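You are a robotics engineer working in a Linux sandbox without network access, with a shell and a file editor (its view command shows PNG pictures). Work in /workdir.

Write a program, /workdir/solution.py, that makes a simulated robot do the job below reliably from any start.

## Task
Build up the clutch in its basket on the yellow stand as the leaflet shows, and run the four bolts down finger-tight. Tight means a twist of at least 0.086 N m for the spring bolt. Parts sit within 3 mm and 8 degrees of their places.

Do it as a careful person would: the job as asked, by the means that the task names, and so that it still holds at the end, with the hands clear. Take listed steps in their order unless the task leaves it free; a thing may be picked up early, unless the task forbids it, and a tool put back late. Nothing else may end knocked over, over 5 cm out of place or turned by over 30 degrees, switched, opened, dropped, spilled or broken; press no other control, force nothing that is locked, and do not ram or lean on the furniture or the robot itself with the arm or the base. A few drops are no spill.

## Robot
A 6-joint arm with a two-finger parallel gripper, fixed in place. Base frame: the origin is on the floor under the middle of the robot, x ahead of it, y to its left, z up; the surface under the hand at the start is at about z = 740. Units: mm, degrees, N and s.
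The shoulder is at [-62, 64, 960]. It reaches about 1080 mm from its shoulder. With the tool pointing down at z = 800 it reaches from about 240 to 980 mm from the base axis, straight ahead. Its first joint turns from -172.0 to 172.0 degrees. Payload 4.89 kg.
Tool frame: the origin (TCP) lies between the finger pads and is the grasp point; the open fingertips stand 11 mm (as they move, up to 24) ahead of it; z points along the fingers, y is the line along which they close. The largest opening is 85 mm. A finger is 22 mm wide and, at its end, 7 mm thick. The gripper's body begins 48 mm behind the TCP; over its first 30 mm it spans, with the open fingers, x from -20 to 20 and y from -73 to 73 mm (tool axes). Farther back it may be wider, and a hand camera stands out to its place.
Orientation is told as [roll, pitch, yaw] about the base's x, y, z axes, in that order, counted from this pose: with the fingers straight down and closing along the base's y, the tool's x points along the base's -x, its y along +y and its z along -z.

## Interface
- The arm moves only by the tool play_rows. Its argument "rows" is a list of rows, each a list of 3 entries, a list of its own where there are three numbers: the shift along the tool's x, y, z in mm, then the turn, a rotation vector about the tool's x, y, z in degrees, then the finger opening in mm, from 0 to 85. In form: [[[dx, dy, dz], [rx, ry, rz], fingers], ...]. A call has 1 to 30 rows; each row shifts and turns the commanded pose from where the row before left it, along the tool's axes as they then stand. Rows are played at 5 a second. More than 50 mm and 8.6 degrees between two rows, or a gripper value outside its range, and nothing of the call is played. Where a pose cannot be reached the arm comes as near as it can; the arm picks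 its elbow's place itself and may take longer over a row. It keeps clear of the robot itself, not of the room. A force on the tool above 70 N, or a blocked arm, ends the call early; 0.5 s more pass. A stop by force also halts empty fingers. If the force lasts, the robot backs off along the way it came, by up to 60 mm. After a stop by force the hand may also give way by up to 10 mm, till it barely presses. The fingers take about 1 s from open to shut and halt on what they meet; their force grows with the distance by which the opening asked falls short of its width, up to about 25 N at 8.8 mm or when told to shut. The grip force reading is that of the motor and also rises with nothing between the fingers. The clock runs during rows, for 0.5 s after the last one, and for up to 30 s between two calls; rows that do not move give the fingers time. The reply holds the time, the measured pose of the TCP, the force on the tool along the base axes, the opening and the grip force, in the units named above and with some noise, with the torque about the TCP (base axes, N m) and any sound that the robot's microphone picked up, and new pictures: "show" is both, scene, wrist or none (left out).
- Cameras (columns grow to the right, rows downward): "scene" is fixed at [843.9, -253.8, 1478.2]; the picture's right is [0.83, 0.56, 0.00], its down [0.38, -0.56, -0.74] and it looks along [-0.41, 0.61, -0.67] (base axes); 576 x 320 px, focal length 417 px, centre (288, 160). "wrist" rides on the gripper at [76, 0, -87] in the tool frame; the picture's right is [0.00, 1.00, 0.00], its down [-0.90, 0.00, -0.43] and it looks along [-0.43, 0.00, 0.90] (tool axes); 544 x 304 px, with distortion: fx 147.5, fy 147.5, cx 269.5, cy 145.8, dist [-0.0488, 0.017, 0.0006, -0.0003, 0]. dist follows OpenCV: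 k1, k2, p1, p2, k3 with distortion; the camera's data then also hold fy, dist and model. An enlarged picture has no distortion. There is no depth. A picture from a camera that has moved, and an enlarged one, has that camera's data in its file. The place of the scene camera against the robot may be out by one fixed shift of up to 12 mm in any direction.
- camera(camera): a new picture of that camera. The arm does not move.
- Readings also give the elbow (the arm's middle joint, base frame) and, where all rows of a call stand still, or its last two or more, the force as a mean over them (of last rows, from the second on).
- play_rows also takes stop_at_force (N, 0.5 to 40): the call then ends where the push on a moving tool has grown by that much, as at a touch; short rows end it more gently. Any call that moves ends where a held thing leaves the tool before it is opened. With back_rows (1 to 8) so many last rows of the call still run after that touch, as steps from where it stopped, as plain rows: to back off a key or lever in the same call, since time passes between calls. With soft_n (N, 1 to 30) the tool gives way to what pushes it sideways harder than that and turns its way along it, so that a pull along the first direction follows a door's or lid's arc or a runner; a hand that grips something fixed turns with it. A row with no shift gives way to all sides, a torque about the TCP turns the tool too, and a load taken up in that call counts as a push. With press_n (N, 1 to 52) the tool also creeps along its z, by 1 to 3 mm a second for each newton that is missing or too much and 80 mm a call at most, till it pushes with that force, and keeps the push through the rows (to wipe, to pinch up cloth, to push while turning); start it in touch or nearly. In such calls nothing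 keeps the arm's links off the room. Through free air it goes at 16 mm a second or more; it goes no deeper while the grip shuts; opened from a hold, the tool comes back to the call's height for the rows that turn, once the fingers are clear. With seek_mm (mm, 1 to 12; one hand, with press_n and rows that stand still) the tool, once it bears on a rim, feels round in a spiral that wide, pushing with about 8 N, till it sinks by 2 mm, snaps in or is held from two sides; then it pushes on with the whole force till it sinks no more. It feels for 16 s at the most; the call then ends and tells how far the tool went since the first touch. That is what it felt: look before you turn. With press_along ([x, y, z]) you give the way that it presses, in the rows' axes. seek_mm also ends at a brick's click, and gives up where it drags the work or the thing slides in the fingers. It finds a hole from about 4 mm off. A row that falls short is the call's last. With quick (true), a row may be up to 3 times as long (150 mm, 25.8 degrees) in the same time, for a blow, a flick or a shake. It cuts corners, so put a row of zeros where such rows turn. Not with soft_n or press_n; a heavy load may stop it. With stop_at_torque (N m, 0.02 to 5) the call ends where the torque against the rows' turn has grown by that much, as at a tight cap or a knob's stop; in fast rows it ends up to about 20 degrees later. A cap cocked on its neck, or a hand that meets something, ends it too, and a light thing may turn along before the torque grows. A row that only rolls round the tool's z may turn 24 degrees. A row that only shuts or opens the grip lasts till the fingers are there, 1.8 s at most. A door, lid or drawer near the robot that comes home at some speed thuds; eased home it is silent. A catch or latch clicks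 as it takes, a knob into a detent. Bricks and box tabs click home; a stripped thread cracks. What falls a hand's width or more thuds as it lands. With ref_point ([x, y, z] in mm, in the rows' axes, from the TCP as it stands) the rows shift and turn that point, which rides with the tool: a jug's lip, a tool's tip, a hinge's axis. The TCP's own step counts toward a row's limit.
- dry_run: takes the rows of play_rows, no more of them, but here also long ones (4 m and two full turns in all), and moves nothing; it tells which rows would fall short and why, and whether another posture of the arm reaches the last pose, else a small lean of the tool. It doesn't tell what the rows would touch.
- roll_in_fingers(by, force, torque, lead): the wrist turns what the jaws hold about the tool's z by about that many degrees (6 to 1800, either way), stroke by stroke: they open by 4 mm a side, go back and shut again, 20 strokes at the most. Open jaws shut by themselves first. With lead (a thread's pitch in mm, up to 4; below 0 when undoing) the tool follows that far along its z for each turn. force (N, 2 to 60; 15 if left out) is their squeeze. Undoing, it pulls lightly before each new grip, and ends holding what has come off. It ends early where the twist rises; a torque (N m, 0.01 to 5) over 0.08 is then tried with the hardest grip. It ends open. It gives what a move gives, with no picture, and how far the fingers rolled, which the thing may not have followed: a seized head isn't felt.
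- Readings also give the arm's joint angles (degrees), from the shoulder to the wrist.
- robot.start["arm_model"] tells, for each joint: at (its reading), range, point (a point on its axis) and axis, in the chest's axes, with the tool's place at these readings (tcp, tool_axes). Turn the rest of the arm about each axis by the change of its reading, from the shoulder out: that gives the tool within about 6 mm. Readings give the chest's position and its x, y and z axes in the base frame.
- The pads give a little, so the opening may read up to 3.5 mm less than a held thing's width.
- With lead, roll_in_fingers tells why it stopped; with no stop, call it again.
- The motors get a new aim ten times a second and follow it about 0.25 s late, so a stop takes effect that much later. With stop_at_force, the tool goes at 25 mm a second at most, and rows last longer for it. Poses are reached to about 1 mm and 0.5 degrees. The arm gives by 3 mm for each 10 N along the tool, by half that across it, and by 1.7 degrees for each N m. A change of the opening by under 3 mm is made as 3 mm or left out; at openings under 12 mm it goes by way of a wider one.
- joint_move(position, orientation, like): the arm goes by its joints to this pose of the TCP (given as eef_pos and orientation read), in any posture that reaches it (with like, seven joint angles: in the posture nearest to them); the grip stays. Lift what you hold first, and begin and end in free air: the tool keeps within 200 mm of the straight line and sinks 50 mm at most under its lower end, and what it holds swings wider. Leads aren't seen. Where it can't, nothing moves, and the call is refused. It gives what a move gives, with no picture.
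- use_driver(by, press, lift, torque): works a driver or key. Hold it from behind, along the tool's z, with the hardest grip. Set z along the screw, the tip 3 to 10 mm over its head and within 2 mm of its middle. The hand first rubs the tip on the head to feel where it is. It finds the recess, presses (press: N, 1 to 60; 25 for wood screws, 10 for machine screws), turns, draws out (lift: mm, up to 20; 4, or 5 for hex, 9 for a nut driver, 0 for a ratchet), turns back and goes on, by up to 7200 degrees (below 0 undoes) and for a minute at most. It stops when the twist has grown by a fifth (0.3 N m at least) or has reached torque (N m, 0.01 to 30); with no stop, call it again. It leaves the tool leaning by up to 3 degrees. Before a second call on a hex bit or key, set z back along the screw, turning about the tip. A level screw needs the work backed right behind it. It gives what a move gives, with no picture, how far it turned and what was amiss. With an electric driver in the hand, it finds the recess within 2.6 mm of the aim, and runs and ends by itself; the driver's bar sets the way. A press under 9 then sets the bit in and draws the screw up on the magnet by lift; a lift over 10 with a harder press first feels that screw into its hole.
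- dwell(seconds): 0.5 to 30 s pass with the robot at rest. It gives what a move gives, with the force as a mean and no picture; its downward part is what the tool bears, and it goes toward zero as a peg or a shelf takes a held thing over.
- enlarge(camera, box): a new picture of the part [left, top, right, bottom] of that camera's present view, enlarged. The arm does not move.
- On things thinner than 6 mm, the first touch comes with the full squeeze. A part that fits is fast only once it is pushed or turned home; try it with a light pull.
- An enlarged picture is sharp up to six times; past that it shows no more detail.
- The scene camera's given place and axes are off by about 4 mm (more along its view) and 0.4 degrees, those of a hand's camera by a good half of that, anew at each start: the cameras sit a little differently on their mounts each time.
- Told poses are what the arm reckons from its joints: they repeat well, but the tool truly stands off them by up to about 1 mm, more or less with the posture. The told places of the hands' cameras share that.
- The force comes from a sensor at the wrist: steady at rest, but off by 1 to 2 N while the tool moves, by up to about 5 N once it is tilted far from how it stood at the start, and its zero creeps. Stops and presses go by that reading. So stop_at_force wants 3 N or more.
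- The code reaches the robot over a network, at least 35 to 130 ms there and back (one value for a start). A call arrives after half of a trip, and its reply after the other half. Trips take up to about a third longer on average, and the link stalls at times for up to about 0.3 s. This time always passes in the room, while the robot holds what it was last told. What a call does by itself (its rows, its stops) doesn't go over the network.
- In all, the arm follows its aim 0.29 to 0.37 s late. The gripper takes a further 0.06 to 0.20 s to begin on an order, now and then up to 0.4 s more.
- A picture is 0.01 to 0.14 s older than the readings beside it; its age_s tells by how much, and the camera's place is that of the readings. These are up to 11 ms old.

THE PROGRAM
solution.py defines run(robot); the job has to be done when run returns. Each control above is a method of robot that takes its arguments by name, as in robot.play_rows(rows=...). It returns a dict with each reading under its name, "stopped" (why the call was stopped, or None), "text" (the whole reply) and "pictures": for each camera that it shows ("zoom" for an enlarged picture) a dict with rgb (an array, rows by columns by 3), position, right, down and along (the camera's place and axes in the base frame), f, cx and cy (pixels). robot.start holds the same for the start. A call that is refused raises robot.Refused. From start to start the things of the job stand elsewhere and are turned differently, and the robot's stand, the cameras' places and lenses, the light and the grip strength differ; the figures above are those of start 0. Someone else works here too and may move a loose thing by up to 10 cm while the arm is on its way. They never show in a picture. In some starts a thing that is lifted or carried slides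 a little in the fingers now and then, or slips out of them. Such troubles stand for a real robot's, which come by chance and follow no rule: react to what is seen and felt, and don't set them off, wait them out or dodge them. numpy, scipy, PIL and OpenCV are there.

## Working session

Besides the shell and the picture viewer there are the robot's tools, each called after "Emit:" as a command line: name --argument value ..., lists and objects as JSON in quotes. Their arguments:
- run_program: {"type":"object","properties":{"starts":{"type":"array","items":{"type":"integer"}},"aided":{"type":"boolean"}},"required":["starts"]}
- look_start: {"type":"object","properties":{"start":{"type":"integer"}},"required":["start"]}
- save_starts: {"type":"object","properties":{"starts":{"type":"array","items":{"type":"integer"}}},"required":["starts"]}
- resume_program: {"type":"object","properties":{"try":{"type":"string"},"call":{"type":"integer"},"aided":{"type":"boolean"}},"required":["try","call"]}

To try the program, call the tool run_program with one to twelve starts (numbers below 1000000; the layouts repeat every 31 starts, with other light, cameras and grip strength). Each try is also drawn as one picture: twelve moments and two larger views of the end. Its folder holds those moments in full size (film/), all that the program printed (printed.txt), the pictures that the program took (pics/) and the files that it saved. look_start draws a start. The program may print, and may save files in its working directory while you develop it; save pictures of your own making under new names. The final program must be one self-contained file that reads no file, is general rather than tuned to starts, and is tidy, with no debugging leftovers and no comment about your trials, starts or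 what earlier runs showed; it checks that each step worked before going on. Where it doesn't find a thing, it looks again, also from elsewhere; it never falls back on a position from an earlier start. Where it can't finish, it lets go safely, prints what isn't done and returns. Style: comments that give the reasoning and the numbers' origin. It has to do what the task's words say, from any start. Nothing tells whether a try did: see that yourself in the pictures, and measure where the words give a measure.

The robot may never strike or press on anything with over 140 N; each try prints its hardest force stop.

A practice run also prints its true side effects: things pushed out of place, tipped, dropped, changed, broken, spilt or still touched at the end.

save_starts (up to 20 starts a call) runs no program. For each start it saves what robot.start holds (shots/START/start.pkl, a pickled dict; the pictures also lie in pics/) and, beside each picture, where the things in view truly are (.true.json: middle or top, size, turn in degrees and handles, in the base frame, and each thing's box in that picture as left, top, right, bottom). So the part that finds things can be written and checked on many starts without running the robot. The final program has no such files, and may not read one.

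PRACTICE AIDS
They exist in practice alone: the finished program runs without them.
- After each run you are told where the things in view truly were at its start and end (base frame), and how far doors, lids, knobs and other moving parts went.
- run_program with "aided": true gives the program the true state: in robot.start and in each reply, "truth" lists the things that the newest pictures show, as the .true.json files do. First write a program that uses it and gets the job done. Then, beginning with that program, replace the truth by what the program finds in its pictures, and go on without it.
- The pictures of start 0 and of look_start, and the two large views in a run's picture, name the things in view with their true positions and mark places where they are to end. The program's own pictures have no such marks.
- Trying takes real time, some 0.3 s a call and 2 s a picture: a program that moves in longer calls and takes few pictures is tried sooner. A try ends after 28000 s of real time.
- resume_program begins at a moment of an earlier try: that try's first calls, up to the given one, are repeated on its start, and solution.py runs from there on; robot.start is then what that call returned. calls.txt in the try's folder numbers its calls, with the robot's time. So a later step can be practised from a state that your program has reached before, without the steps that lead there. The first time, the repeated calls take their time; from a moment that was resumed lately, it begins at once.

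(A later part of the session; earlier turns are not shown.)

```bash
cd /workdir; cat src/b_parts.py
```

```text
# ---------------------------------------------------------------- the parts
# All sizes were measured in enlarged pictures. A part's frame has its origin in the middle
# of its underside and z along its axis; the stand's and the boards' origins lie on the table.

TABLE = 740.0
BOARD_HALF, BOARD_TOP = 150.0, 9.0
FLOOR, SHAFT_TOP, RIM = 26.0, 46.0, 52.0             # the basket's heights over the table
POST_CIRCLE, POST_TOP, DRUM_TOP = 26.0, 47.0, 21.0   # the hub's

POSTS = [POST_CIRCLE * heading(yaw) for yaw in range(45, 360, 90)]

BOARD_EDGES = repeated(4, line([BOARD_HALF, -145, BOARD_TOP], [BOARD_HALF, 145, BOARD_TOP], 40))
STAND_EDGES = repeated(4, line([74.6, -70, 12], [74.6, 70, 12], 20))
SHAFT_EDGES = repeated(4, line([5.45, -4, SHAFT_TOP], [5.45, 4, SHAFT_TOP], 8))
POST_EDGES = repeated(4, *[arc(r, POST_TOP, 16, (POST_CIRCLE, 0)) for r in (3.15, 4.5)], first=45)
BOSS_EDGES = np.vstack([arc(10.2, 22, 24), arc(5.4, 22, 16)])


def shell(profile, centre=(0, 0), spacing=2.0):
    """Points on the surface that a profile [(radius, z), ...] sweeps about the vertical."""
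    stations = [line([r0, 0, z0], [r1, 0, z1], int(np.hypot(r1 - r0, z1 - z0) / spacing))[:, [0, 2]]
                for (r0, z0), (r1, z1) in zip(profile, profile[1:])]
    return np.vstack([arc(r, z, int(2 * np.pi * r / spacing) + 1, centre)[:, :3]
                      for r, z in np.vstack([profile] + stations)])


def sheet(corner, a, b, spacing=2.0):
    """Points on the parallelogram that the vectors a and b span from corner."""
    s, t = np.meshgrid(*[np.linspace(0, 1, int(np.linalg.norm(v) / spacing) + 2) for v in (a, b)])
    return corner + np.outer(s, a) + np.outer(t, b)


class Grip:
    """A way to hold a part. H is the part's pose in the tool frame, width its width between
    the pads and opening the one to come down with. Only a hold for_seat serves to fit the part."""

    def __init__(self, kind, part, tool, width, opening, merit=0.0, for_seat=True, rough=False):
        self.kind, self.part, self.tool, self.H = kind, part, tool, inverse(tool) @ part
        self.width, self.opening, self.merit, self.for_seat, self.rough = width, opening, merit, for_seat, rough
        self.beyond = 0.0      # how much deeper the fingers may go, to find the top that the part lies on


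class Disc:
    """A large round part. It is spotted by its circles and colours and placed by its edges."""
    window = 85.0            # how much of the surroundings a close look shows
    period = 45.0            # it looks the same after a turn by this
    least, count = 0.4, 1    # the lowest score worth a close look (a clear view gives about 1); how many there are
    rests, rolls, leans = (), (0,), (0 * Y, 6 * Y, -6 * Y, 12 * Y, -12 * Y)

    @property
    def middle(self):
        return self.face * Z

    def rate(self, plan, view, z):
        rgb, seen = plan.lay([view], z, lambda v: v.smooth)
        score = np.maximum(plan.circles(rgb, seen, self.circles), 0)
        for hue, inner, outer, low, high in self.zones:
            layer = view.sample(view.hue[hue], np.clip(view.project(plan.points(z)), -9, 9999))
            score *= ramp(plan.mean(layer, seen, plan.band(inner, outer)), low, high)
        return score

    def refit(self, views, T, spread, reaches=(3.0, 1.5, 0.8, 0.5)):
        return fit(views, self.edges, T, spread, reaches)

    def snap(self, views, T, spread):
        return self.refit(views, T, spread, (2.0, 1.0, 0.5))

    def rough_grips(self, T):
        return []

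    def from_above(self, T, tips, yaw, width, merit=0.0):
        """Holds along the part's axis, with the shut fingertips about the part's point tips.
        At the limits of the arm's reach the hand has to lean a little."""
        return [Grip(self, T, T @ pose(tips, pointing(yaw) @ spin(lean)) @ pose(-tip_reach(width) * Z),
                     width, width + 10, merit - 0.6 * np.linalg.norm(lean)) for lean in self.leans]

    def thin_grips(self, T, point, yaw, width):
        """On its rails or pedestal the fingertips reach well below a thin part. If it has come
        to lie on a bare top, they go down till they touch that."""
        grips = self.from_above(T, point + 0.6 * Z, yaw, width, -4.0)
        for grip in grips:
            grip.beyond = 2.5
        return grips + [grip for depth in (2, 1) for grip in self.from_above(T, point - depth * Z, yaw, width, depth)]

    def locate(self, views, near, ground):
        """Pose and share. The two views agree on the circles only at the true height; the
        turn is then tried in steps, and each try is fitted with the tilt left free."""
        plan, best = Plan(near, self.radius + 28, self.radius / 40), (0.0, near)
        for z in np.arange(-16, 17, 4.0) + near[2]:
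            score = sum(self.rate(plan, view, z) for view in views)
            best = max([best] + [(s, np.append(xy, z)) for s, xy in plan.peaks(score, 0.1, 10)[:1]],
                       key=lambda peak: peak[0])
        rims = np.vstack([arc(r, self.face, 64) for r in self.circles])
        first = level(best[1] - self.face * Z)
        leant, _ = fit(views, rims, first, [3, 3, 4, 5, 5, 0.01], (4, 2, 1))
        tries = [self.refit(views, T @ level((0, 0, 0), yaw), [3, 3, 4, 3, 3, 4], (3, 1.5, 0.7))
                 for T in (first, leant) for yaw in np.arange(0, self.period, 7.5)]
        return self.refit(views, max(tries, key=lambda t: t[1])[0], [3, 3, 4, 5, 5, 4], (1.5, 0.8, 0.5))


class Washer(Disc):
    name, radius, height, face = "thrust washer", 19.0, 2.0, 2.0
    window, period = 45.0, 1.0
    circles, zones = (11.3, 18.95), [("wood", 13, 17, 0.9, 0.5), ("red", 0, 17, 0.2, 0.05)]
    edges = np.vstack([arc(18.95, 2), arc(11.3, 2, 36)])
    body = shell([(11.3, 2), (19, 2)])

    def grips(self, T):
        return [grip for yaw in range(0, 360, 15) for grip in self.thin_grips(T @ level((0, 0, 0), yaw), 0 * Z, 90, 38.0)]


class Hub(Disc):
    name, radius, height, face = "hub", 52.0, POST_TOP, 4.0
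    period = 90.0
    circles, zones = (52.0,), [("grey", 43, 50, 0.3, 0.7), ("grey", 0, 36, 0.4, 0.7)]
    edges = np.vstack([arc(52, 4, 64), arc(34.9, DRUM_TOP, 48), POST_EDGES])
    body = np.vstack([shell([(0, 4), (52, 4)], spacing=4), shell([(35, DRUM_TOP), (42, DRUM_TOP)], spacing=3)]
                     + [shell([(5.5, 22), (5.5, POST_TOP), (3, POST_TOP)], post[:2]) for post in POSTS])

    def grips(self, T):
        """Across two opposite posts, 16 mm down from their tops."""
        return [grip for yaw in range(45, 360, 90) for grip in self.from_above(T, (POST_TOP - 16) * Z, yaw, 63.0)]


class Ring(Disc):
    leans = Disc.leans + (5 * X, -5 * X)

    def grips(self, T):
        """A ring is wider than the hand opens, so its wall is pinched, at a tab or a notch.
        The inner pad, 22 mm wide, bears on the bore with its two edges."""
        inner = np.sqrt(self.circles[0] ** 2 - 11 ** 2)
        return [grip for yaw in range(0, 360, 45) for side in (-90, 90) for grip in self.thin_grips(
            T, (inner + self.radius) / 2 * heading(yaw + side), yaw, self.radius - inner)]


class FrictionPlate(Ring):
    name, radius, height, face = "friction plate", 59.3, 3.0, 3.0
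    circles, count = (42.7, 52.7), 3
    edges = np.vstack([arc(42.7, 3, 64), repeated(
        8, arc(52.7, 3, 6, span=(9, 36)), line([59.3, -5, 3], [59.3, 5, 3]),
        *[line([54, y, 3], [58.5, y, 3], 3) for y in (-5.77, 5.77)])])
    body = shell([(42.7, 3), (52.7, 3)], spacing=3)

    def rate(self, plan, view, z):
        """By its lining, which covers 60 % of the ring: the grooves between the pads drown the circles."""
        layer, seen = plan.lay([view], z, lambda v: v.hue["lining"])
        ring, inside, outside = (plan.mean(layer, seen, plan.band(*r)) for r in ((43, 52.5), (33, 42), (54, 63)))
        return (ring - inside - outside) / 0.6


class SteelPlate(Ring):
    name, radius, height, face = "steel plate", 52.3, 2.0, 2.0
    circles, zones = (39.65, 52.3), [("grey", 43, 51, 0.3, 0.7), ("grey", 0, 36, 0.7, 0.4)]
    count = 2
    edges = np.vstack([arc(52.3, 2, 64), repeated(
        8, arc(39.65, 2, 6, span=(9, 36)), line([42.7, -3, 2], [42.7, 3, 2]),
        *[line([40, y, 2], [42.2, y, 2], 3) for y in (-4.05, 4.05)])])
    body = shell([(39.7, 2), (52.3, 2)], spacing=3)


class PressurePlate(Disc):
    name, radius, height, face = "pressure plate", 52.0, 22.0, 8.0
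    period = 90.0
    circles, zones = (52.0,), [("blue", 0, 50, 0.2, 0.6)]
    edges = np.vstack([arc(52, 8, 64), repeated(4, arc(6.3, 8, 16, (POST_CIRCLE, 0)), first=45), BOSS_EDGES])
    body = shell([(52, 8), (11, 8), (11, 22), (5, 22)], spacing=3)

    def grips(self, T):
        """By the boss, with the fingers between the holes so that the posts pass them."""
        return [grip for yaw in range(0, 360, 90) for grip in self.from_above(T, 11 * Z, yaw, 22.0)]


class Turned:
    """A small turned part that may lie any way. It is spotted by its colour and placed by its
    outline. pieces: its convex lengths, each as (number of sides, [(radius, z), ...])."""
    window, period, least = 45.0, 15.0, 0.3
    gaps, rolls, creases, flat_ends = 0.0, (0,), np.empty((0, 6)), False

    def __init__(self):
        self.middle = self.height / 2 * Z
        self.corners = [np.vstack([arc(r, z, sides)[:, :3] for r, z in profile]) for sides, profile in self.pieces]
        self.planes = [ConvexHull(corners).equations for corners in self.corners]
        self.body = np.vstack([shell(profile, spacing=1.5) for _, profile in self.pieces])

    def rate(self, plan, view, z):
        """Its colour on the spot, less (by the weight alone) that colour round about."""
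        layer, seen = plan.lay([view], z, lambda v: v.hue[self.hue])
        return (plan.mean(layer, seen, plan.band(0, 8))
                - self.alone * plan.mean(layer, seen, plan.band(17, 26), least=0.2))

    def mask(self, view, point):
        """The part's colour, with the gaps between a spring's coils closed."""
        side = 2 * int(self.gaps * view.scale(point) / 2) + 1
        return cv2.morphologyEx(view.hue[self.hue], cv2.MORPH_CLOSE,
                                cv2.getStructuringElement(cv2.MORPH_ELLIPSE, (side, side)))

    def hulls(self, view, T):
        """Each piece's outline, as points of the part and as pixels."""
        pixels = [view.project(carry(T, corners)).astype(np.float32) for corners in self.corners]
        orders = [cv2.convexHull(uv, returnPoints=False)[:, 0] for uv in pixels]
        return [(corners[order], uv[order]) for corners, uv, order in zip(self.corners, pixels, orders)]

    def crossed(self, view, T, edges, both_ways):
        """For which edge points the line of sight runs through the part: in front of the
        point, or with both_ways anywhere. Grazing it by under 0.2 mm doesn't count."""
        rays, crossed = unit(carry(inverse(T), view.eye) - edges[:, :3]), False
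        for planes in self.planes:
            slope = rays @ planes[:, :3].T + 1e-9
            at = -(edges[:, :3] @ planes[:, :3].T + planes[:, 3] + 0.2) / slope
            enter, leave = np.where(slope < 0, at, -1e9).max(1), np.where(slope > 0, at, 1e9).min(1)
            crossed = crossed | (enter < leave) & (both_ways | (leave > 0))
        return crossed

    def rims(self, view, T):
        return np.vstack([loop(points) for points, _ in self.hulls(view, T)])

    def outline(self, view, T):
        edges = self.rims(view, T)
        return edges[~self.crossed(view, T, edges, True)]

    def visible(self, view, T):
        edges = np.vstack([self.rims(view, T), self.creases])
        return edges[~self.crossed(view, T, edges, False)]

    def refit(self, views, T, spread, reaches=(3.0, 1.5, 0.8)):
        """First to the colour's outline, which nothing else imitates, then to the sharper edges."""
        masks = [self.mask(view, carry(T, self.middle)) for view in views]
        T, share = fit(views, self.outline, T, spread, reaches, masks, self.middle, close=0.7)
        if not len(self.creases):
            return T, share
        T, sharp = fit(views, self.visible, T, spread, (1.2, 0.8, 0.5), about=self.middle)
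        return T, (share + sharp) / 2

    def snap(self, views, T, spread):
        """From close by. The sharp edges alone are better where more of its colour lies behind it."""
        if not len(self.creases):
            return self.refit(views, T, spread, (2.0, 1.0, 0.6))
        return fit(views, self.visible, T, spread, (1.5, 0.8, 0.5), about=self.middle)

    def template(self, view, T, middle, scale):
        """Weights, on a millimetre grid, that reward colour inside the outline and none round it."""
        fine = np.zeros((147, 147), np.uint8)
        for _, uv in self.hulls(view, T):
            cv2.fillConvexPoly(fine, np.int32(16 * (3 * (uv - middle) / scale + 73)), 1, shift=4)
        inside = cv2.resize(np.float32(fine), (49, 49), interpolation=cv2.INTER_AREA)
        around = cv2.dilate(inside, np.ones((5, 5))) - inside
        return inside / (2 * self.radius * self.height) - 0.15 * around / around.sum()

    def locate(self, views, near, ground):
        """Pose and share. Each direction of the axis gives a template that is slid over the views;
        the best few are fitted. Poses that float over the ground or sink into it are marked down."""
        steps = np.arange(-15, 15.1, 1.5)
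        spots = near + np.stack(np.meshgrid(steps, steps, np.arange(-18, 18.1, 1.5)), -1).reshape(-1, 3)
        heights, crops = spots[:, 2] - ground(spots), []
        for view in views:
            scale, middle = view.scale(near), view.project(near)
            grid = middle + scale * np.dstack(np.meshgrid(np.arange(-55, 56), np.arange(-55, 56)))
            crop = view.sample(cv2.GaussianBlur(self.mask(view, near), (0, 0), scale / 2), grid)
            crops.append((view, scale, middle, 2 * crop - 1))

        def merit(R, spots, heights):
            T, total = pose(near - R @ self.middle, R), 0.0
            for view, scale, middle, crop in crops:
                response = cv2.matchTemplate(crop, self.template(view, T, middle, scale), cv2.TM_CCORR)
                total = total + view.sample(response, (view.project(spots) - middle)[None] / scale + 31)[0]
            gap = heights + ((self.body - self.middle) @ R[2]).min()
            return (total / len(views) - 0.15 * ramp(np.abs(gap - 1), 2.5, 7)
                    - 0.3 * ramp(np.hypot(*(spots - near)[:, :2].T), 10, 22))

        tries = []
        for axis in directions(15):
            R = swing(Z, axis)
            merits = merit(R, spots, heights)
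            tries.append((merits.max(), pose(spots[merits.argmax()] - R @ self.middle, R)))
        chosen, fits = [], []
        for _, T in sorted(tries, key=lambda t: -t[0]):
            if len(chosen) < 5 and all(angle_between(T[:3, 2], other[:3, 2]) > 25 for other in chosen):
                chosen.append(T)
        for first in chosen:
            for roll in self.rolls:
                T, share = self.refit(views, first @ level((0, 0, 0), roll), [3, 3, 3, 12, 12, 12], (3, 2, 1.2, 0.8))
                spot = carry(T, [self.middle])
                fits.append((share + merit(T[:3, :3], spot, spot[:, 2] - ground(spot))[0], T, share))
        return max(fits, key=lambda t: t[0])[1:]

    def grips(self, T):
        """Holds across the axis, with the fingers closing on the level and the hand leaning
        in the upright plane through the axis. The pads are slid about over each length that
        can be held; a hold counts by how much of that length they cover."""
        tilt, axis, grips = tilt_of(T), T[:3, 2], []
        if tilt < 8:
            ways = [(yaw, lean) for yaw in range(0, 360, 15) for lean in (0, -15, 15, -30, 30, -45)]
            asides = (0, -4, 4, -8, 8)
        elif tilt > 172:
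            ways, asides = [(yaw, lean) for yaw in range(0, 360, 45) for lean in (-50, -30, 0, 30)], (0, -4, 4)
        else:
            leans = [*range(-60, 41, 10), -min(tilt, 63), min(tilt, 40)]
            ways, asides = [(bearing(axis) + side, lean) for side in (0, 180) for lean in leans], range(-9, 10, 3)
        for rank, (low, high, width) in enumerate(self.holds):
            length = carry(T, np.outer(np.arange(low + 0.25, high, 0.5), Z))
            for yaw, lean in ways:
                R = pointing(yaw, lean)
                along = (length - length.mean(0)) @ R
                proud = (carry(T, self.body) - length.mean(0)) @ R
                proud = proud[np.abs(proud[:, 1]) > width / 2 + 1.2]          # such as the bolt's flange
                # The pads square the part up: its x comes to lie along their closing line.
                held = unit(axis - (axis @ R[:, 1]) * R[:, 1])
                squared = np.array([R[:, 1], np.cross(held, R[:, 1]), held]).T
                part = pose(length.mean(0) - (low + high) / 2 * held, squared)
                askew = angle_between(-R[:, 2], held)
                for aside in asides:
                    for depth in self.depths:
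                        covered = 0.5 * ((np.abs(along[:, 0] - aside) < 9.5) & (along[:, 2] < depth - 1.5)).sum()
                        fouls = (np.abs(proud[:, 0] - aside) < 11.8) & (proud[:, 2] < depth + 0.8)
                        if covered >= min(3.0, high - low) and not fouls.any():
                            tool = pose(length.mean(0) + R @ [aside, 0, depth - tip_reach(width)], R)
                            merit = (0.4 * min(covered, 7) - 0.06 * abs(aside) - 0.01 * (abs(lean) + askew)
                                     - 1.5 * rank)
                            grips.append(Grip(self, part, tool, width, 24.0, merit, rank == 0 and askew <= self.askew
                                              and abs(aside) <= self.aside and depth <= self.deepest))
        return grips

    def rough_grips(self, T):
        """Holds on the part's middle from any side, good enough to carry it to a better place as it lies."""
        grips, middle = [], carry(T, self.middle)
        for yaw, lean in product(range(0, 360, 15), (0, -30, 30, -45, 42, -58)):
            R = pointing(yaw, lean)
            body = (carry(T, self.body) - middle) @ R
            sides = body[[body[:, 1].argmin(), body[:, 1].argmax()]]
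            width, centre = sides[1, 1] - sides[0, 1], sides.mean(0)
            skew = np.hypot(*(sides[1] - sides[0])[[0, 2]]) / width
            if min(angle_between(R[:, 1], T[:3, 2]), angle_between(-R[:, 1], T[:3, 2])) < 8 and self.flat_ends:
                centre, skew = np.zeros(3), 0.0
            for depth in (1.5, 3, 5):
                tool = pose(middle + R @ (centre + (depth - tip_reach(width)) * Z), R)
                grips.append(Grip(self, T, tool, width, width + 8, 0.3 * depth - 3 * skew - 0.01 * abs(lean), False, True))
        return grips


def loop(points):
    """The edges of a closed polygon, a point every 1.3 mm or so."""
    return np.vstack([line(a, b, int(round(np.linalg.norm(b - a) / 1.3)))
                      for a, b in zip(points, np.roll(points, -1, 0))])


def directions(step):
    """Unit vectors all over the sphere, about step degrees apart."""
    return [np.sin(tilt) * heading(yaw) + np.cos(tilt) * Z for tilt in np.radians(np.arange(0, 181, step))
            for yaw in np.linspace(0, 360, max(1, int(360 / step * np.sin(tilt))), endpoint=False)]


# holds: (from, to, width) along the axis, the best first; only that one serves for fitting the
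# part, and only with the hand at most askew degrees and aside millimetres off its axis.
# depths: how far the fingertips reach past a hold's middle; for fitting, up to deepest.
# rests: the tilts at which it stays when put down, from the most useful on.

class Spring(Turned):
    name, count, radius, height, hue, alone, gaps = "spring", 4, 8.8, 24.0, "red", 0.0, 3.5
    pieces = [(32, [(8.8, 0), (8.8, 24)])]
    holds, depths = [(14, 24, 17.6), (4, 20, 17.6)], (1, 3, 5, 7)
    askew, aside, deepest, rests, flat_ends = 8, 4, 7, (0, 90), True

    def grips(self, T):
        """Either end may be the top."""
        ends = (T, T @ pose(self.height * Z, spin(180 * X)))
        return [grip for end in ends if tilt_of(end) < 135 for grip in Turned.grips(self, end)]


class Bolt(Turned):
    name, count, radius, height, hue, alone = "bolt", 4, 9.4, 25.6, "gold", 2.0
    pieces = [(14, [(1.4, 0), (2.9, 2.3), (2.9, 14.4)]), (32, [(9.4, 14.4), (9.4, 16)]),
              (6, [(6.93, 16), (6.93, 25.6)])]
    creases, rolls = loop(arc(6.93, 25.6, 6)[:, :3]), (0, 20, 40)
    holds, depths = [(16, 25.6, 13.0), (14.4, 16, 18.8), (2, 14, 6.0)], (0, 1, 2, 3, 4.5, 6)
    askew, aside, deepest = 20, 4, 6
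    # It lies on flange and tip at 63 degrees, but tips over onto its head if it lands hard,
    # so it is let go 2 degrees short of that, with the flange already down.
    rests = (65, 109)


class Pin(Turned):
    name, count, radius, height, hue, alone = "lifter pin", 1, 8.0, 22.0, "dark", 2.0
    pieces = [(16, [(2.8, 0), (4, 1.5), (4, 12)]), (32, [(8, 12), (8, 19.7), (6.8, 22)])]
    creases = arc(6.8, 22, 32)
    holds, depths = [(12, 21, 16.0), (2, 12, 8.0)], (0.5, 2, 3.5, 5)
    askew, aside, deepest, rests = 8, 0, 0.5, (0, 70)


WASHER, HUB, FRICTION, STEEL, PLATE = Washer(), Hub(), FrictionPlate(), SteelPlate(), PressurePlate()
SPRING, BOLT, PIN = Spring(), Bolt(), Pin()
KINDS = [WASHER, HUB, FRICTION, STEEL, PLATE, SPRING, BOLT, PIN]
```

```bash
cd /workdir; cat src/c_bench.py
```

```text
# ---------------------------------------------------------------- the bench

CRUISE = TABLE + 140.0       # the TCP's height on the way: what it holds clears the finished clutch by 9 mm
EYE_LEVEL = TABLE + 207.0    # the camera's height for a close look, with the fingertips 20 mm over the clutch

# The camera with its bracket, and the wrist's flange, in the tool frame.
UPPER_BOXES = np.array([([38, -32, -118], [102, 32, -74]), ([-45, -45, -242], [45, 45, -100])], float)
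# Extra room wanted round each of hand_boxes and UPPER_BOXES: the pads' place is known best.
ALLOWANCE = np.array([5, 0, 0, 1, 3, 3, 0, 0, 1, 3, 3, 7, 10], float)


class Sighting:
    """Something that looks like a loose part."""

    def __init__(self, kind, spot, score):
        self.kind, self.spot, self.score = kind, spot, score

    def envelope(self):
        radius = self.kind.radius + (4 if isinstance(self.kind, Turned) else 2)
        return self.spot * [1, 1, 0] + shell([(0, TABLE + 19), (radius, TABLE + 19), (0, TABLE + 11 + self.kind.height)],
                                             spacing=5)


def board_fixtures(left):
    """Points on a board's edge and on what is fixed to it, in the board's frame. The left one has
    three pairs of rails and the washer's pedestal; the right one two pairs and nine pegs."""
    points = [BOARD_EDGES[:, :3], repeated(4, line([BOARD_HALF, -150, BOARD_TOP], [BOARD_HALF, 150, BOARD_TOP], 150))[:, :3]]
    for x, y in [(-75, 75), (-75, -75), (75, 75)] if left else [(75, 75), (75, -75)]:
        points += [sheet([x - 52, y + rail - 3, 17], 104 * X, 6 * Y, 3) for rail in (-25, 25)]
    if left:
        points.append(shell([(12, 17), (10, 17), (10, 21), (0, 21)]))
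    else:
        for i in (-1, 0, 1):
            for j in (-1, 0, 1):
                radius, top = [(8.0, 23), (7.0, 25), (5.5, 17)][abs(i) + abs(j)]
                points.append(shell([(radius, 11), (radius, top), (0, top)], (48 * i - 75, 48 * j - 75), 1.5))
    return np.vstack(points)


STAND_BODY = np.vstack([sheet([-75, -75, 14], 150 * X, 150 * Y, 3),
                        shell([(69, 22), (59, 26), (59, RIM), (53.5, RIM), (53.5, FLOOR)], spacing=2.5),
                        shell([(53, FLOOR), (11, FLOOR), (11, SHAFT_TOP), (0, SHAFT_TOP)], spacing=4)])


def best_square(plan, layer, seen, half, yaws, inset, allowed=1.0):
    """Score and pose of the square whose rim, inset wide, best has the layer inside and not outside."""
    x, y = plan.offsets(1.45 * half + 20)
    found = []
    for yaw in yaws:
        c, s = heading(yaw)[:2]
        out = np.maximum(np.abs(c * x + s * y), np.abs(c * y - s * x)) - half
        score = plan.mean(layer, seen, (out < 0) & (out > -inset)) - plan.mean(layer, seen, (out > 0) & (out < 14))
        i, j = np.unravel_index((score * allowed).argmax(), score.shape)
        found.append((score[i, j], level([*plan.xy[i, j], TABLE], yaw)))
    return max(found, key=lambda t: t[0])


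class Bench:
    """What stands where, and how to get about among it."""

    def __init__(self, arm, eyes):
        self.arm, self.eyes = arm, eyes
        self.stand = self.frame = None       # frame: at the stand, x along the boards, y toward the leaflet
        self.boards, self.loose, self.doubted, self.fitted, self.surveys = [], [], [], [], 0
        self.fixed = self.leaflet = np.empty((0, 3))

    # ---- getting about

    def camera_at(self, eye, yaw, lean=0.0):
        """The tool pose that puts the camera at eye."""
        R = pointing(yaw, lean)
        return pose(eye - R @ CAMERA_AT, R)

    def travel(self, goal):
        """Up, across and down. Places beside the leaflet are left and reached straight from the front."""
        route = []
        for T in (self.arm.aim, goal):
            T = shifted(T, max(0.0, CRUISE - T[2, 3]) * Z)
            behind = max(0.0, carry(inverse(self.frame), T[:3, 3])[1] - 40)
            far = apart(self.arm.p, goal[:3, 3]) > 150
            route.append([T, shifted(T, -behind * far * self.frame[:3, 1])])
        if apart(self.arm.p, goal[:3, 3]) < 150 and min(self.arm.p[2], goal[2, 3]) > CRUISE - 25:
            route = [[], []]
        self.arm.move(*route[0], *route[1][::-1], goal)

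    def ground(self, points):
        """The height of the table or board under each point."""
        points = np.asarray(points, float)
        height = np.full(points.shape[:-1], self.stand[2, 3])
        for board in self.boards:
            height[(np.abs(carry(inverse(board), points)[..., :2]) < BOARD_HALF).all(-1)] += BOARD_TOP
        return height

    def obstacles(self, near, leave_out=lambda sighting: False):
        clutch = np.vstack([STAND_BODY] + [carry(T, kind.body) for kind, T in self.fitted])
        points = np.vstack([self.fixed, self.leaflet, carry(self.stand, clutch)]
                           + [s.envelope() for s in self.loose if not leave_out(s)])
        # Only tall things matter beyond the fingers' reach, as the hand leans by 63 degrees at most.
        distance = np.hypot(*(points - near)[:, :2].T)
        return points[(distance < 400) & (points[:, 2] - TABLE > 0.25 * (distance - 130))]

    def clearance(self, T, openings, points):
        """By how much the hand at T, at these openings, stays clear of the points and the ground."""
        wrist, beyond = self.arm.wrist(T)
        if beyond is not None or wrist[:, 2].min() < TABLE + 125:      # its housings are up to 60 mm in radius
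            return -np.inf
        if angle_between(wrist[2] - wrist[0], T[:3, 0]) > 150:         # the last joint has +-175 degrees
            return -np.inf
        local, least = carry(inverse(T), points), np.inf
        if len(self.leaflet):
            least = np.linalg.norm(self.leaflet[::7, None] - wrist, axis=2).min() - 70
        for opening in openings:
            for (low, high), allowance in zip(np.vstack([hand_boxes(opening), UPPER_BOXES]), ALLOWANCE):
                corners = carry(T, np.where([[i & 1, i & 2, i & 4] for i in range(8)], high, low))
                if (corners[:, 2] - self.ground(corners)).min() < allowance + 0.3:
                    return -np.inf
                gaps = np.maximum(low - local, local - high)
                gaps = gaps[gaps.max(1) < allowance + 12]
                if len(gaps):
                    inside = np.minimum(gaps.max(1), 0)
                    least = min(least, (np.linalg.norm(np.maximum(gaps, 0), axis=1) + inside).min() - allowance)
        return least

    # ---- finding the stand, the boards and the leaflet

    def spot_stand(self, view):
        """Where a yellow ring of the stand's size surrounds something that isn't yellow; else None."""
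        plan = Plan(self.arm.shoulder, 1100, 4.0)
        yellow, seen = plan.lay([view], TABLE + 12, lambda v: v.hue["gold"])
        rim, middle, beyond = (plan.mean(yellow, seen, plan.band(*r)) for r in ((68, 82), (0, 50), (112, 130)))
        peaks = plan.peaks(rim - 2 * middle - 2 * beyond, 0.05, 100)
        return np.append(peaks[0][1], TABLE) if peaks else None

    def stand_guesses(self):
        """From the scene camera first, then from the hand camera looking all round."""
        arm = self.arm
        yield self.spot_stand(View(arm.robot.start["pictures"]["scene"]))
        for turn in (0, -90, 90, -160):
            arm.move(pose(arm.p, pointing(arm.azimuth(arm.p) + turn)))
            yield self.spot_stand(self.eyes.look(arm.p - 300 * Z, 1000))
            yield self.spot_stand(View(arm.robot.camera(camera="scene")["pictures"]["scene"]))

    def stand_near(self, guess):
        """Looks down on the guess from 430 mm. Returns the stand's pose, a wide and a near view; else None."""
        self.arm.move(self.camera_at(guess + 430 * Z, self.arm.azimuth(guess)))
        wide = self.eyes.look(guess, 1000)
        guess = self.spot_stand(wide)
        if guess is not None:
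            view, plan = self.eyes.look(guess, 150), Plan(guess, 140, 1.5)
            score, stand = best_square(plan, *plan.lay([view], TABLE + 12, lambda v: v.hue["gold"]),
                                       75, range(0, 90, 2), 6)
            if score > 0.3:
                return stand, wide, view
        return None

    def follow_stand(self):
        """The stand is not fixed to the table. Finds it again, with what is in it, if it has been shifted."""
        self.arm.rise(max(0.0, CRUISE + 60 - self.arm.p[2]), step=35)
        found = self.stand_near(self.stand[:3, 3])
        if not found:
            raise Trouble("the yellow stand is lost from sight")
        stand, _, view = found
        stand = level([*stand[:2, 3], self.stand[2, 3]], yaw_of(self.stand) + wrap(yaw_of(stand) - yaw_of(self.stand), 90))
        self.stand, _ = fit([view], STAND_EDGES, stand, [5, 5, 0.01, 0.01, 0.01, 3], (5, 3, 1.5))

    def find_stand(self):
        arm, eyes = self.arm, self.eyes
        arm.opening = 85.0
        arm.rise(max(0.0, TABLE + 340 - arm.p[2]), step=35)      # the leaflet stands 270 mm high
        found = next(filter(None, (self.stand_near(guess) for guess in self.stand_guesses() if guess is not None)), None)
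        if not found:
            raise Trouble("the yellow stand was not found")
        stand, wide, view = found
        floor = view.sample(view.smooth, view.project(carry(stand, arc(25, FLOOR)[None, :, :3])))
        eyes.white = np.median(floor[0], axis=0)
        # The boards lie to the stand's sides, and the robot stands in front of it.
        wood = materials(wide.smooth, eyes.white)["wood"]

        def boards_beside(frame):
            points = carry(frame, np.vstack([sheet([x, -130, BOARD_TOP], 200 * X, 200 * Y, 10) for x in (-360, 160)]))
            points = points[wide.sees(points)]
            return wide.sample(wood, wide.project(points)[None]).mean() if len(points) else 0.0
        frames = [stand @ level((0, 0, 0), yaw) for yaw in range(0, 360, 90)]
        self.frame = max((F for F in frames if carry(inverse(F), arm.shoulder)[1] < 0), key=boards_beside)
        self.stand = self.frame
        self.calibrate()

    def calibrate(self):
        """Finds how the hand camera sits on its mount, together with the stand's pose, from five
        views with the hand turned and leaning. A touch on the shaft ties the heights to the fingertips."""
        arm, eyes, views = self.arm, self.eyes, []
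        top, azimuth = carry(self.stand, SHAFT_TOP * Z), arm.azimuth(self.stand[:3, 3])
        for turn, lean, height, back in ((0, 0, 230, 0), (-100, 0, 150, 0), (100, 0, 150, 0),
                                         (50, 22, 130, 110), (-40, -18, 160, 20)):
            arm.move(self.camera_at(top + height * Z - back * heading(azimuth + turn), azimuth + turn, lean))
            views.append(eyes.look(top - 25 * Z, 85))
        arm.opening = 0.0
        arm.move(pose(top + 90 * Z, pointing(azimuth)), pose(top + 36 * Z, pointing(azimuth)))
        if not arm.feel(-20 * Z):
            raise Trouble("the shaft was not where the pictures showed it")
        table = arm.p[2] - tip_reach(0) - SHAFT_TOP
        arm.opening = 85.0
        arm.rise(70, step=25)

        edges = np.vstack([STAND_EDGES, SHAFT_EDGES])
        x = np.r_[np.zeros(6), self.stand[:3, 3], yaw_of(self.stand)]

        def misses(x):
            # The priors are the stated errors of the mount, and the touch's 0.2 mm.
            parts = [x[:3] / 3, x[3:6] / 0.3, np.full(25, (x[8] - table) / 1.0)]
            for view, points, target, normal in matches:
                view.mend(x[:6])
                parts.append(((view.project(carry(level(x[6:9], x[9]), points)) - target) * normal).sum(1))
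            return np.concatenate(parts)
        for reach in (14, 8, 5, 3, 2, 2):
            matches = []
            for view in views:
                view.mend(x[:6])
                seen = edges[view.sees(carry(level(x[6:9], x[9]), edges[:, :3]))]
                target, normal, found = find_edges(view, placed(level(x[6:9], x[9]), seen), reach)
                matches.append((view, seen[found, :3], target[found], normal[found]))
            x = least_squares(misses, x, loss="cauchy", f_scale=max(0.4, reach / 6)).x
        if np.median(np.abs(misses(x))) > 0.6:
            raise Trouble("the views of the stand do not agree")
        eyes.mount, self.stand = x[:6], level(x[6:9], x[9])

    def find_furniture(self, views):
        plan = Plan(self.frame[:3, 3], 620, 3.0)
        local = carry(inverse(self.frame), plan.points(TABLE))
        wood, seen = plan.lay(views, TABLE + BOARD_TOP, lambda v: v.hue["wood"])
        self.boards, fixed = [], []
        for side in (-1, 1):
            allowed = np.hypot(local[..., 0] - 270 * side, local[..., 1]) < 190
            score, board = best_square(plan, wood, seen, BOARD_HALF, yaw_of(self.frame) + np.arange(-24, 25, 2), 14, allowed)
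            if score < 0.4:
                raise Trouble("a board was not found")
            board[2, 3] = self.stand[2, 3]
            board, _ = fit(views, BOARD_EDGES, board, [9, 9, 0.01, 0.01, 0.01, 3], (8, 4, 2, 1.5))
            self.boards.append(board)
            fixed.append(carry(board, board_fixtures(side < 0)))
        self.fixed = np.vstack(fixed)
        self.frame = level(self.stand[:3, 3], bearing(self.boards[0][:3, 0] + self.boards[1][:3, 0]))

        # The leaflet's foot is a 425 mm line with white paper behind it and none before it.
        paper, seen = plan.lay(views, TABLE, lambda v: v.hue["grey"])
        allowed = (np.abs(local[..., 0]) < 250) & (local[..., 1] > 90) & (local[..., 1] < 330)
        x, y = plan.offsets(260)
        found = []
        for yaw in yaw_of(self.frame) + np.arange(-30, 31, 2):
            c, s = heading(yaw)[:2]
            along, behind = np.abs(c * x + s * y), c * y - s * x
            inside = (along < 212) & (behind > 0) & (behind < 12)
            score = plan.mean(paper, seen, inside) - plan.mean(paper, seen, (along < 240) & (np.abs(behind) < 12) & ~inside)
            found += [(peak, level([*xy, TABLE], yaw)) for peak, xy in plan.peaks(np.float32(score * allowed), 0.3, 200)[:1]]
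        if found:      # it leans back by 145 mm over its height of 265 mm
            foot = max(found, key=lambda t: t[0])[1]
            self.leaflet = carry(foot, sheet([-220, -3, 0], 440 * X, np.array([0, 148, 272]), 8))

    # ---- finding the parts

    def survey(self):
        """Looks the bench over from four places, which differ from one survey to the next,
        and lists the loose parts."""
        views, yaw = [], yaw_of(self.frame)
        if abs(wrap(yaw - self.arm.azimuth(self.stand[:3, 3]))) > 90:
            yaw += 180
        x_shift, y_shift = ((0, -20), (110, -100), (-90, 30), (60, -170))[self.surveys % 4]
        self.surveys += 1
        stops = [carry(self.frame, [x + x_shift, y_shift, 0]) for x in (-390, -130, 130, 390)]
        for stop in stops[::1 if apart(stops[0], self.arm.p) < apart(stops[-1], self.arm.p) else -1]:
            self.arm.opening = 85.0
            self.travel(self.camera_at(stop + 330 * Z - 40 * heading(yaw), yaw))
            middle = stop - y_shift * self.frame[:3, 1]
            views += [self.eyes.look(middle + aside * self.frame[:3, 1], 140) for aside in (-140, 130)]
        if not len(self.fixed):
            self.find_furniture(views)
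        self.list_parts(views)

    def list_parts(self, views):
        """The best sightings of each kind that is still to be fitted. Large parts come first,
        since their holes and shadows can pass for small ones."""
        self.loose = []
        for kind in KINDS:
            left = kind.count - sum(fitted is kind for fitted, _ in self.fitted)
            if left:
                for sighting in sorted((s for view in views for s in self.sightings(kind, view)), key=lambda s: -s.score):
                    listed = sum(s.kind is kind for s in self.loose)
                    if listed < left and not self.explained(sighting):
                        self.loose.append(sighting)

    def sightings(self, kind, view):
        height, width = view.rgb.shape[:2]
        plan = Plan(view.at_height([width / 2, height / 2], TABLE), 330, 2.0 if kind.radius > 30 else 1.5)
        z = TABLE + 17
        if kind in (BOLT, PIN):      # the stand has the one's colour and its gear the other's
            plan.blind = np.abs(carry(inverse(self.stand), plan.points(z))[..., :2]).max(2) < 79
        for score, xy in plan.peaks(kind.rate(plan, view, z), kind.least, max(9, kind.radius / 2)):
            # A steep view tells the place better than a slanting one.
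            doubts = sum(other.kind is kind and apart(other.spot, xy) < 12 for other in self.doubted)
            yield Sighting(kind, np.append(xy, z), score * -view.ray(view.project([*xy, z]))[2] * 0.4 ** doubts)

    def explained(self, sighting):
        """Whether a sighting is nothing new: listed already, the clutch or the leaflet."""
        kind, spot = sighting.kind, sighting.spot
        for other in self.loose:
            solid = other.kind in (WASHER, HUB, PLATE)
            if (other.kind is kind or solid) and apart(spot, other.spot) < max(15, other.kind.radius):
                return True
        if len(self.leaflet):
            along, back = unit(self.leaflet[1] - self.leaflet[0]), spot - self.leaflet[0]
            depth = back @ np.cross(Z, along)
            if depth > -8 and -0.6 * depth < back @ along < 440 + 0.6 * depth:
                return True
        x, y, _ = carry(inverse(self.frame), spot)
        return abs(x) > 620 or abs(y) > 400 or np.hypot(x, y) < (70 if kind is SPRING else 45)

    def close_views(self, point, window):
        """Three views of a point, from its sides and from the near side. The hand is turned to keep
        clear of the leaflet, and tipped about the point where the arm can't reach over it."""
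        arm, options = self.arm, []
        points, across = self.obstacles(point), heading(bearing(point - arm.shoulder) + 90)
        ways = product((0, 12, -12, 24, -24, -34, -44), (0, -45, 45, -90, 90, -135, 135))
        for tip, turn in sorted(ways, key=lambda way: abs(way[0]) + abs(way[1]) / 8):
            yaw = arm.azimuth(point) + turn
            tipped = pose(point, spin(tip * across)) @ pose(-point)
            poses = [tipped @ self.camera_at(np.append(point[:2], EYE_LEVEL) + aside * heading(yaw + 90) - back * heading(yaw), yaw)
                     for aside, back in ((-85, 0), (0, 70), (85, 0))]
            options.append((min(self.clearance(T, [85.0], points) for T in poses), poses))
            if options[-1][0] > 6:
                break
        room, poses = max(options, key=lambda option: option[0])
        if room < 0:
            raise Trouble("there is no room to look")
        views = []
        for T in poses[::1 if apart(poses[0][:3, 3], arm.p) < apart(poses[-1][:3, 3], arm.p) else -1]:
            arm.opening = 85.0
            self.travel(T)
            views.append(self.eyes.look(point, window))
        return views

    def neighbours(self, kind, T, views):
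        """Points that all views show in a small part's colour, other than those of the part at T."""
        middle = carry(T, kind.height / 2 * Z)
        plan = Plan(middle, kind.window, 1.5)
        points = np.vstack([plan.points(z).reshape(-1, 3) for z in np.arange(3, 38, 2.0) + self.stand[2, 3]])
        points = points[points[:, 2] > self.ground(points)]
        found = []
        for other in (SPRING, BOLT, PIN):
            keep = points
            if other is not SPRING:      # shadows, the stand and the washer share the others' colours
                spots = [s.spot for s in self.loose if s.kind is other] + [np.zeros(3)]
                keep = keep[cKDTree(np.array(spots)[:, :2]).query(keep[:, :2])[0] < 22]
            votes = np.zeros(len(keep))
            for view in views:
                pixels = np.clip(view.project(keep).round().astype(int), 0, np.array(view.rgb.shape[1::-1]) - 1)
                shown = other.mask(view, middle)[pixels[:, 1], pixels[:, 0]] > 0.5
                seen = view.sees(keep)
                votes += np.where(seen, np.where(shown, 1, -9), 0)
            found.append(keep[votes >= 2])
        found = np.vstack(found)
        # The views leave a peak over the part itself; it lies within the part's outline from above.
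        own = cKDTree(carry(T, kind.body)[:, :2]).query(found[:, :2])[0] < 2.5
        if isinstance(kind, Turned):
            hull = cv2.convexHull(np.float32(carry(T, kind.body)[:, :2]))
            own |= np.array([cv2.pointPolygonTest(hull, xy, True) > -1.5 for xy in found[:, :2].tolist()], bool)
        return found[~own]

    def free_spots(self, near):
        """Places on the boards with at least 35 mm of bare wood all round, the nearest good ones first."""
        points = np.vstack([self.fixed, carry(self.stand, STAND_BODY)] + [s.envelope() for s in self.loose])
        spots = np.vstack([carry(board, sheet([-110, -110, BOARD_TOP], 220 * X, 220 * Y, 12)) for board in self.boards])
        room = cKDTree(points[:, :2]).query(spots[:, :2])[0]
        merit, chosen = np.minimum(room, 60) - 0.03 * np.linalg.norm(spots - near, axis=1), []
        for i in np.argsort(-merit):
            if room[i] > 35 and len(chosen) < 3 and all(apart(spots[i], other) > 60 for other in chosen):
                chosen.append(spots[i])
        return chosen
```

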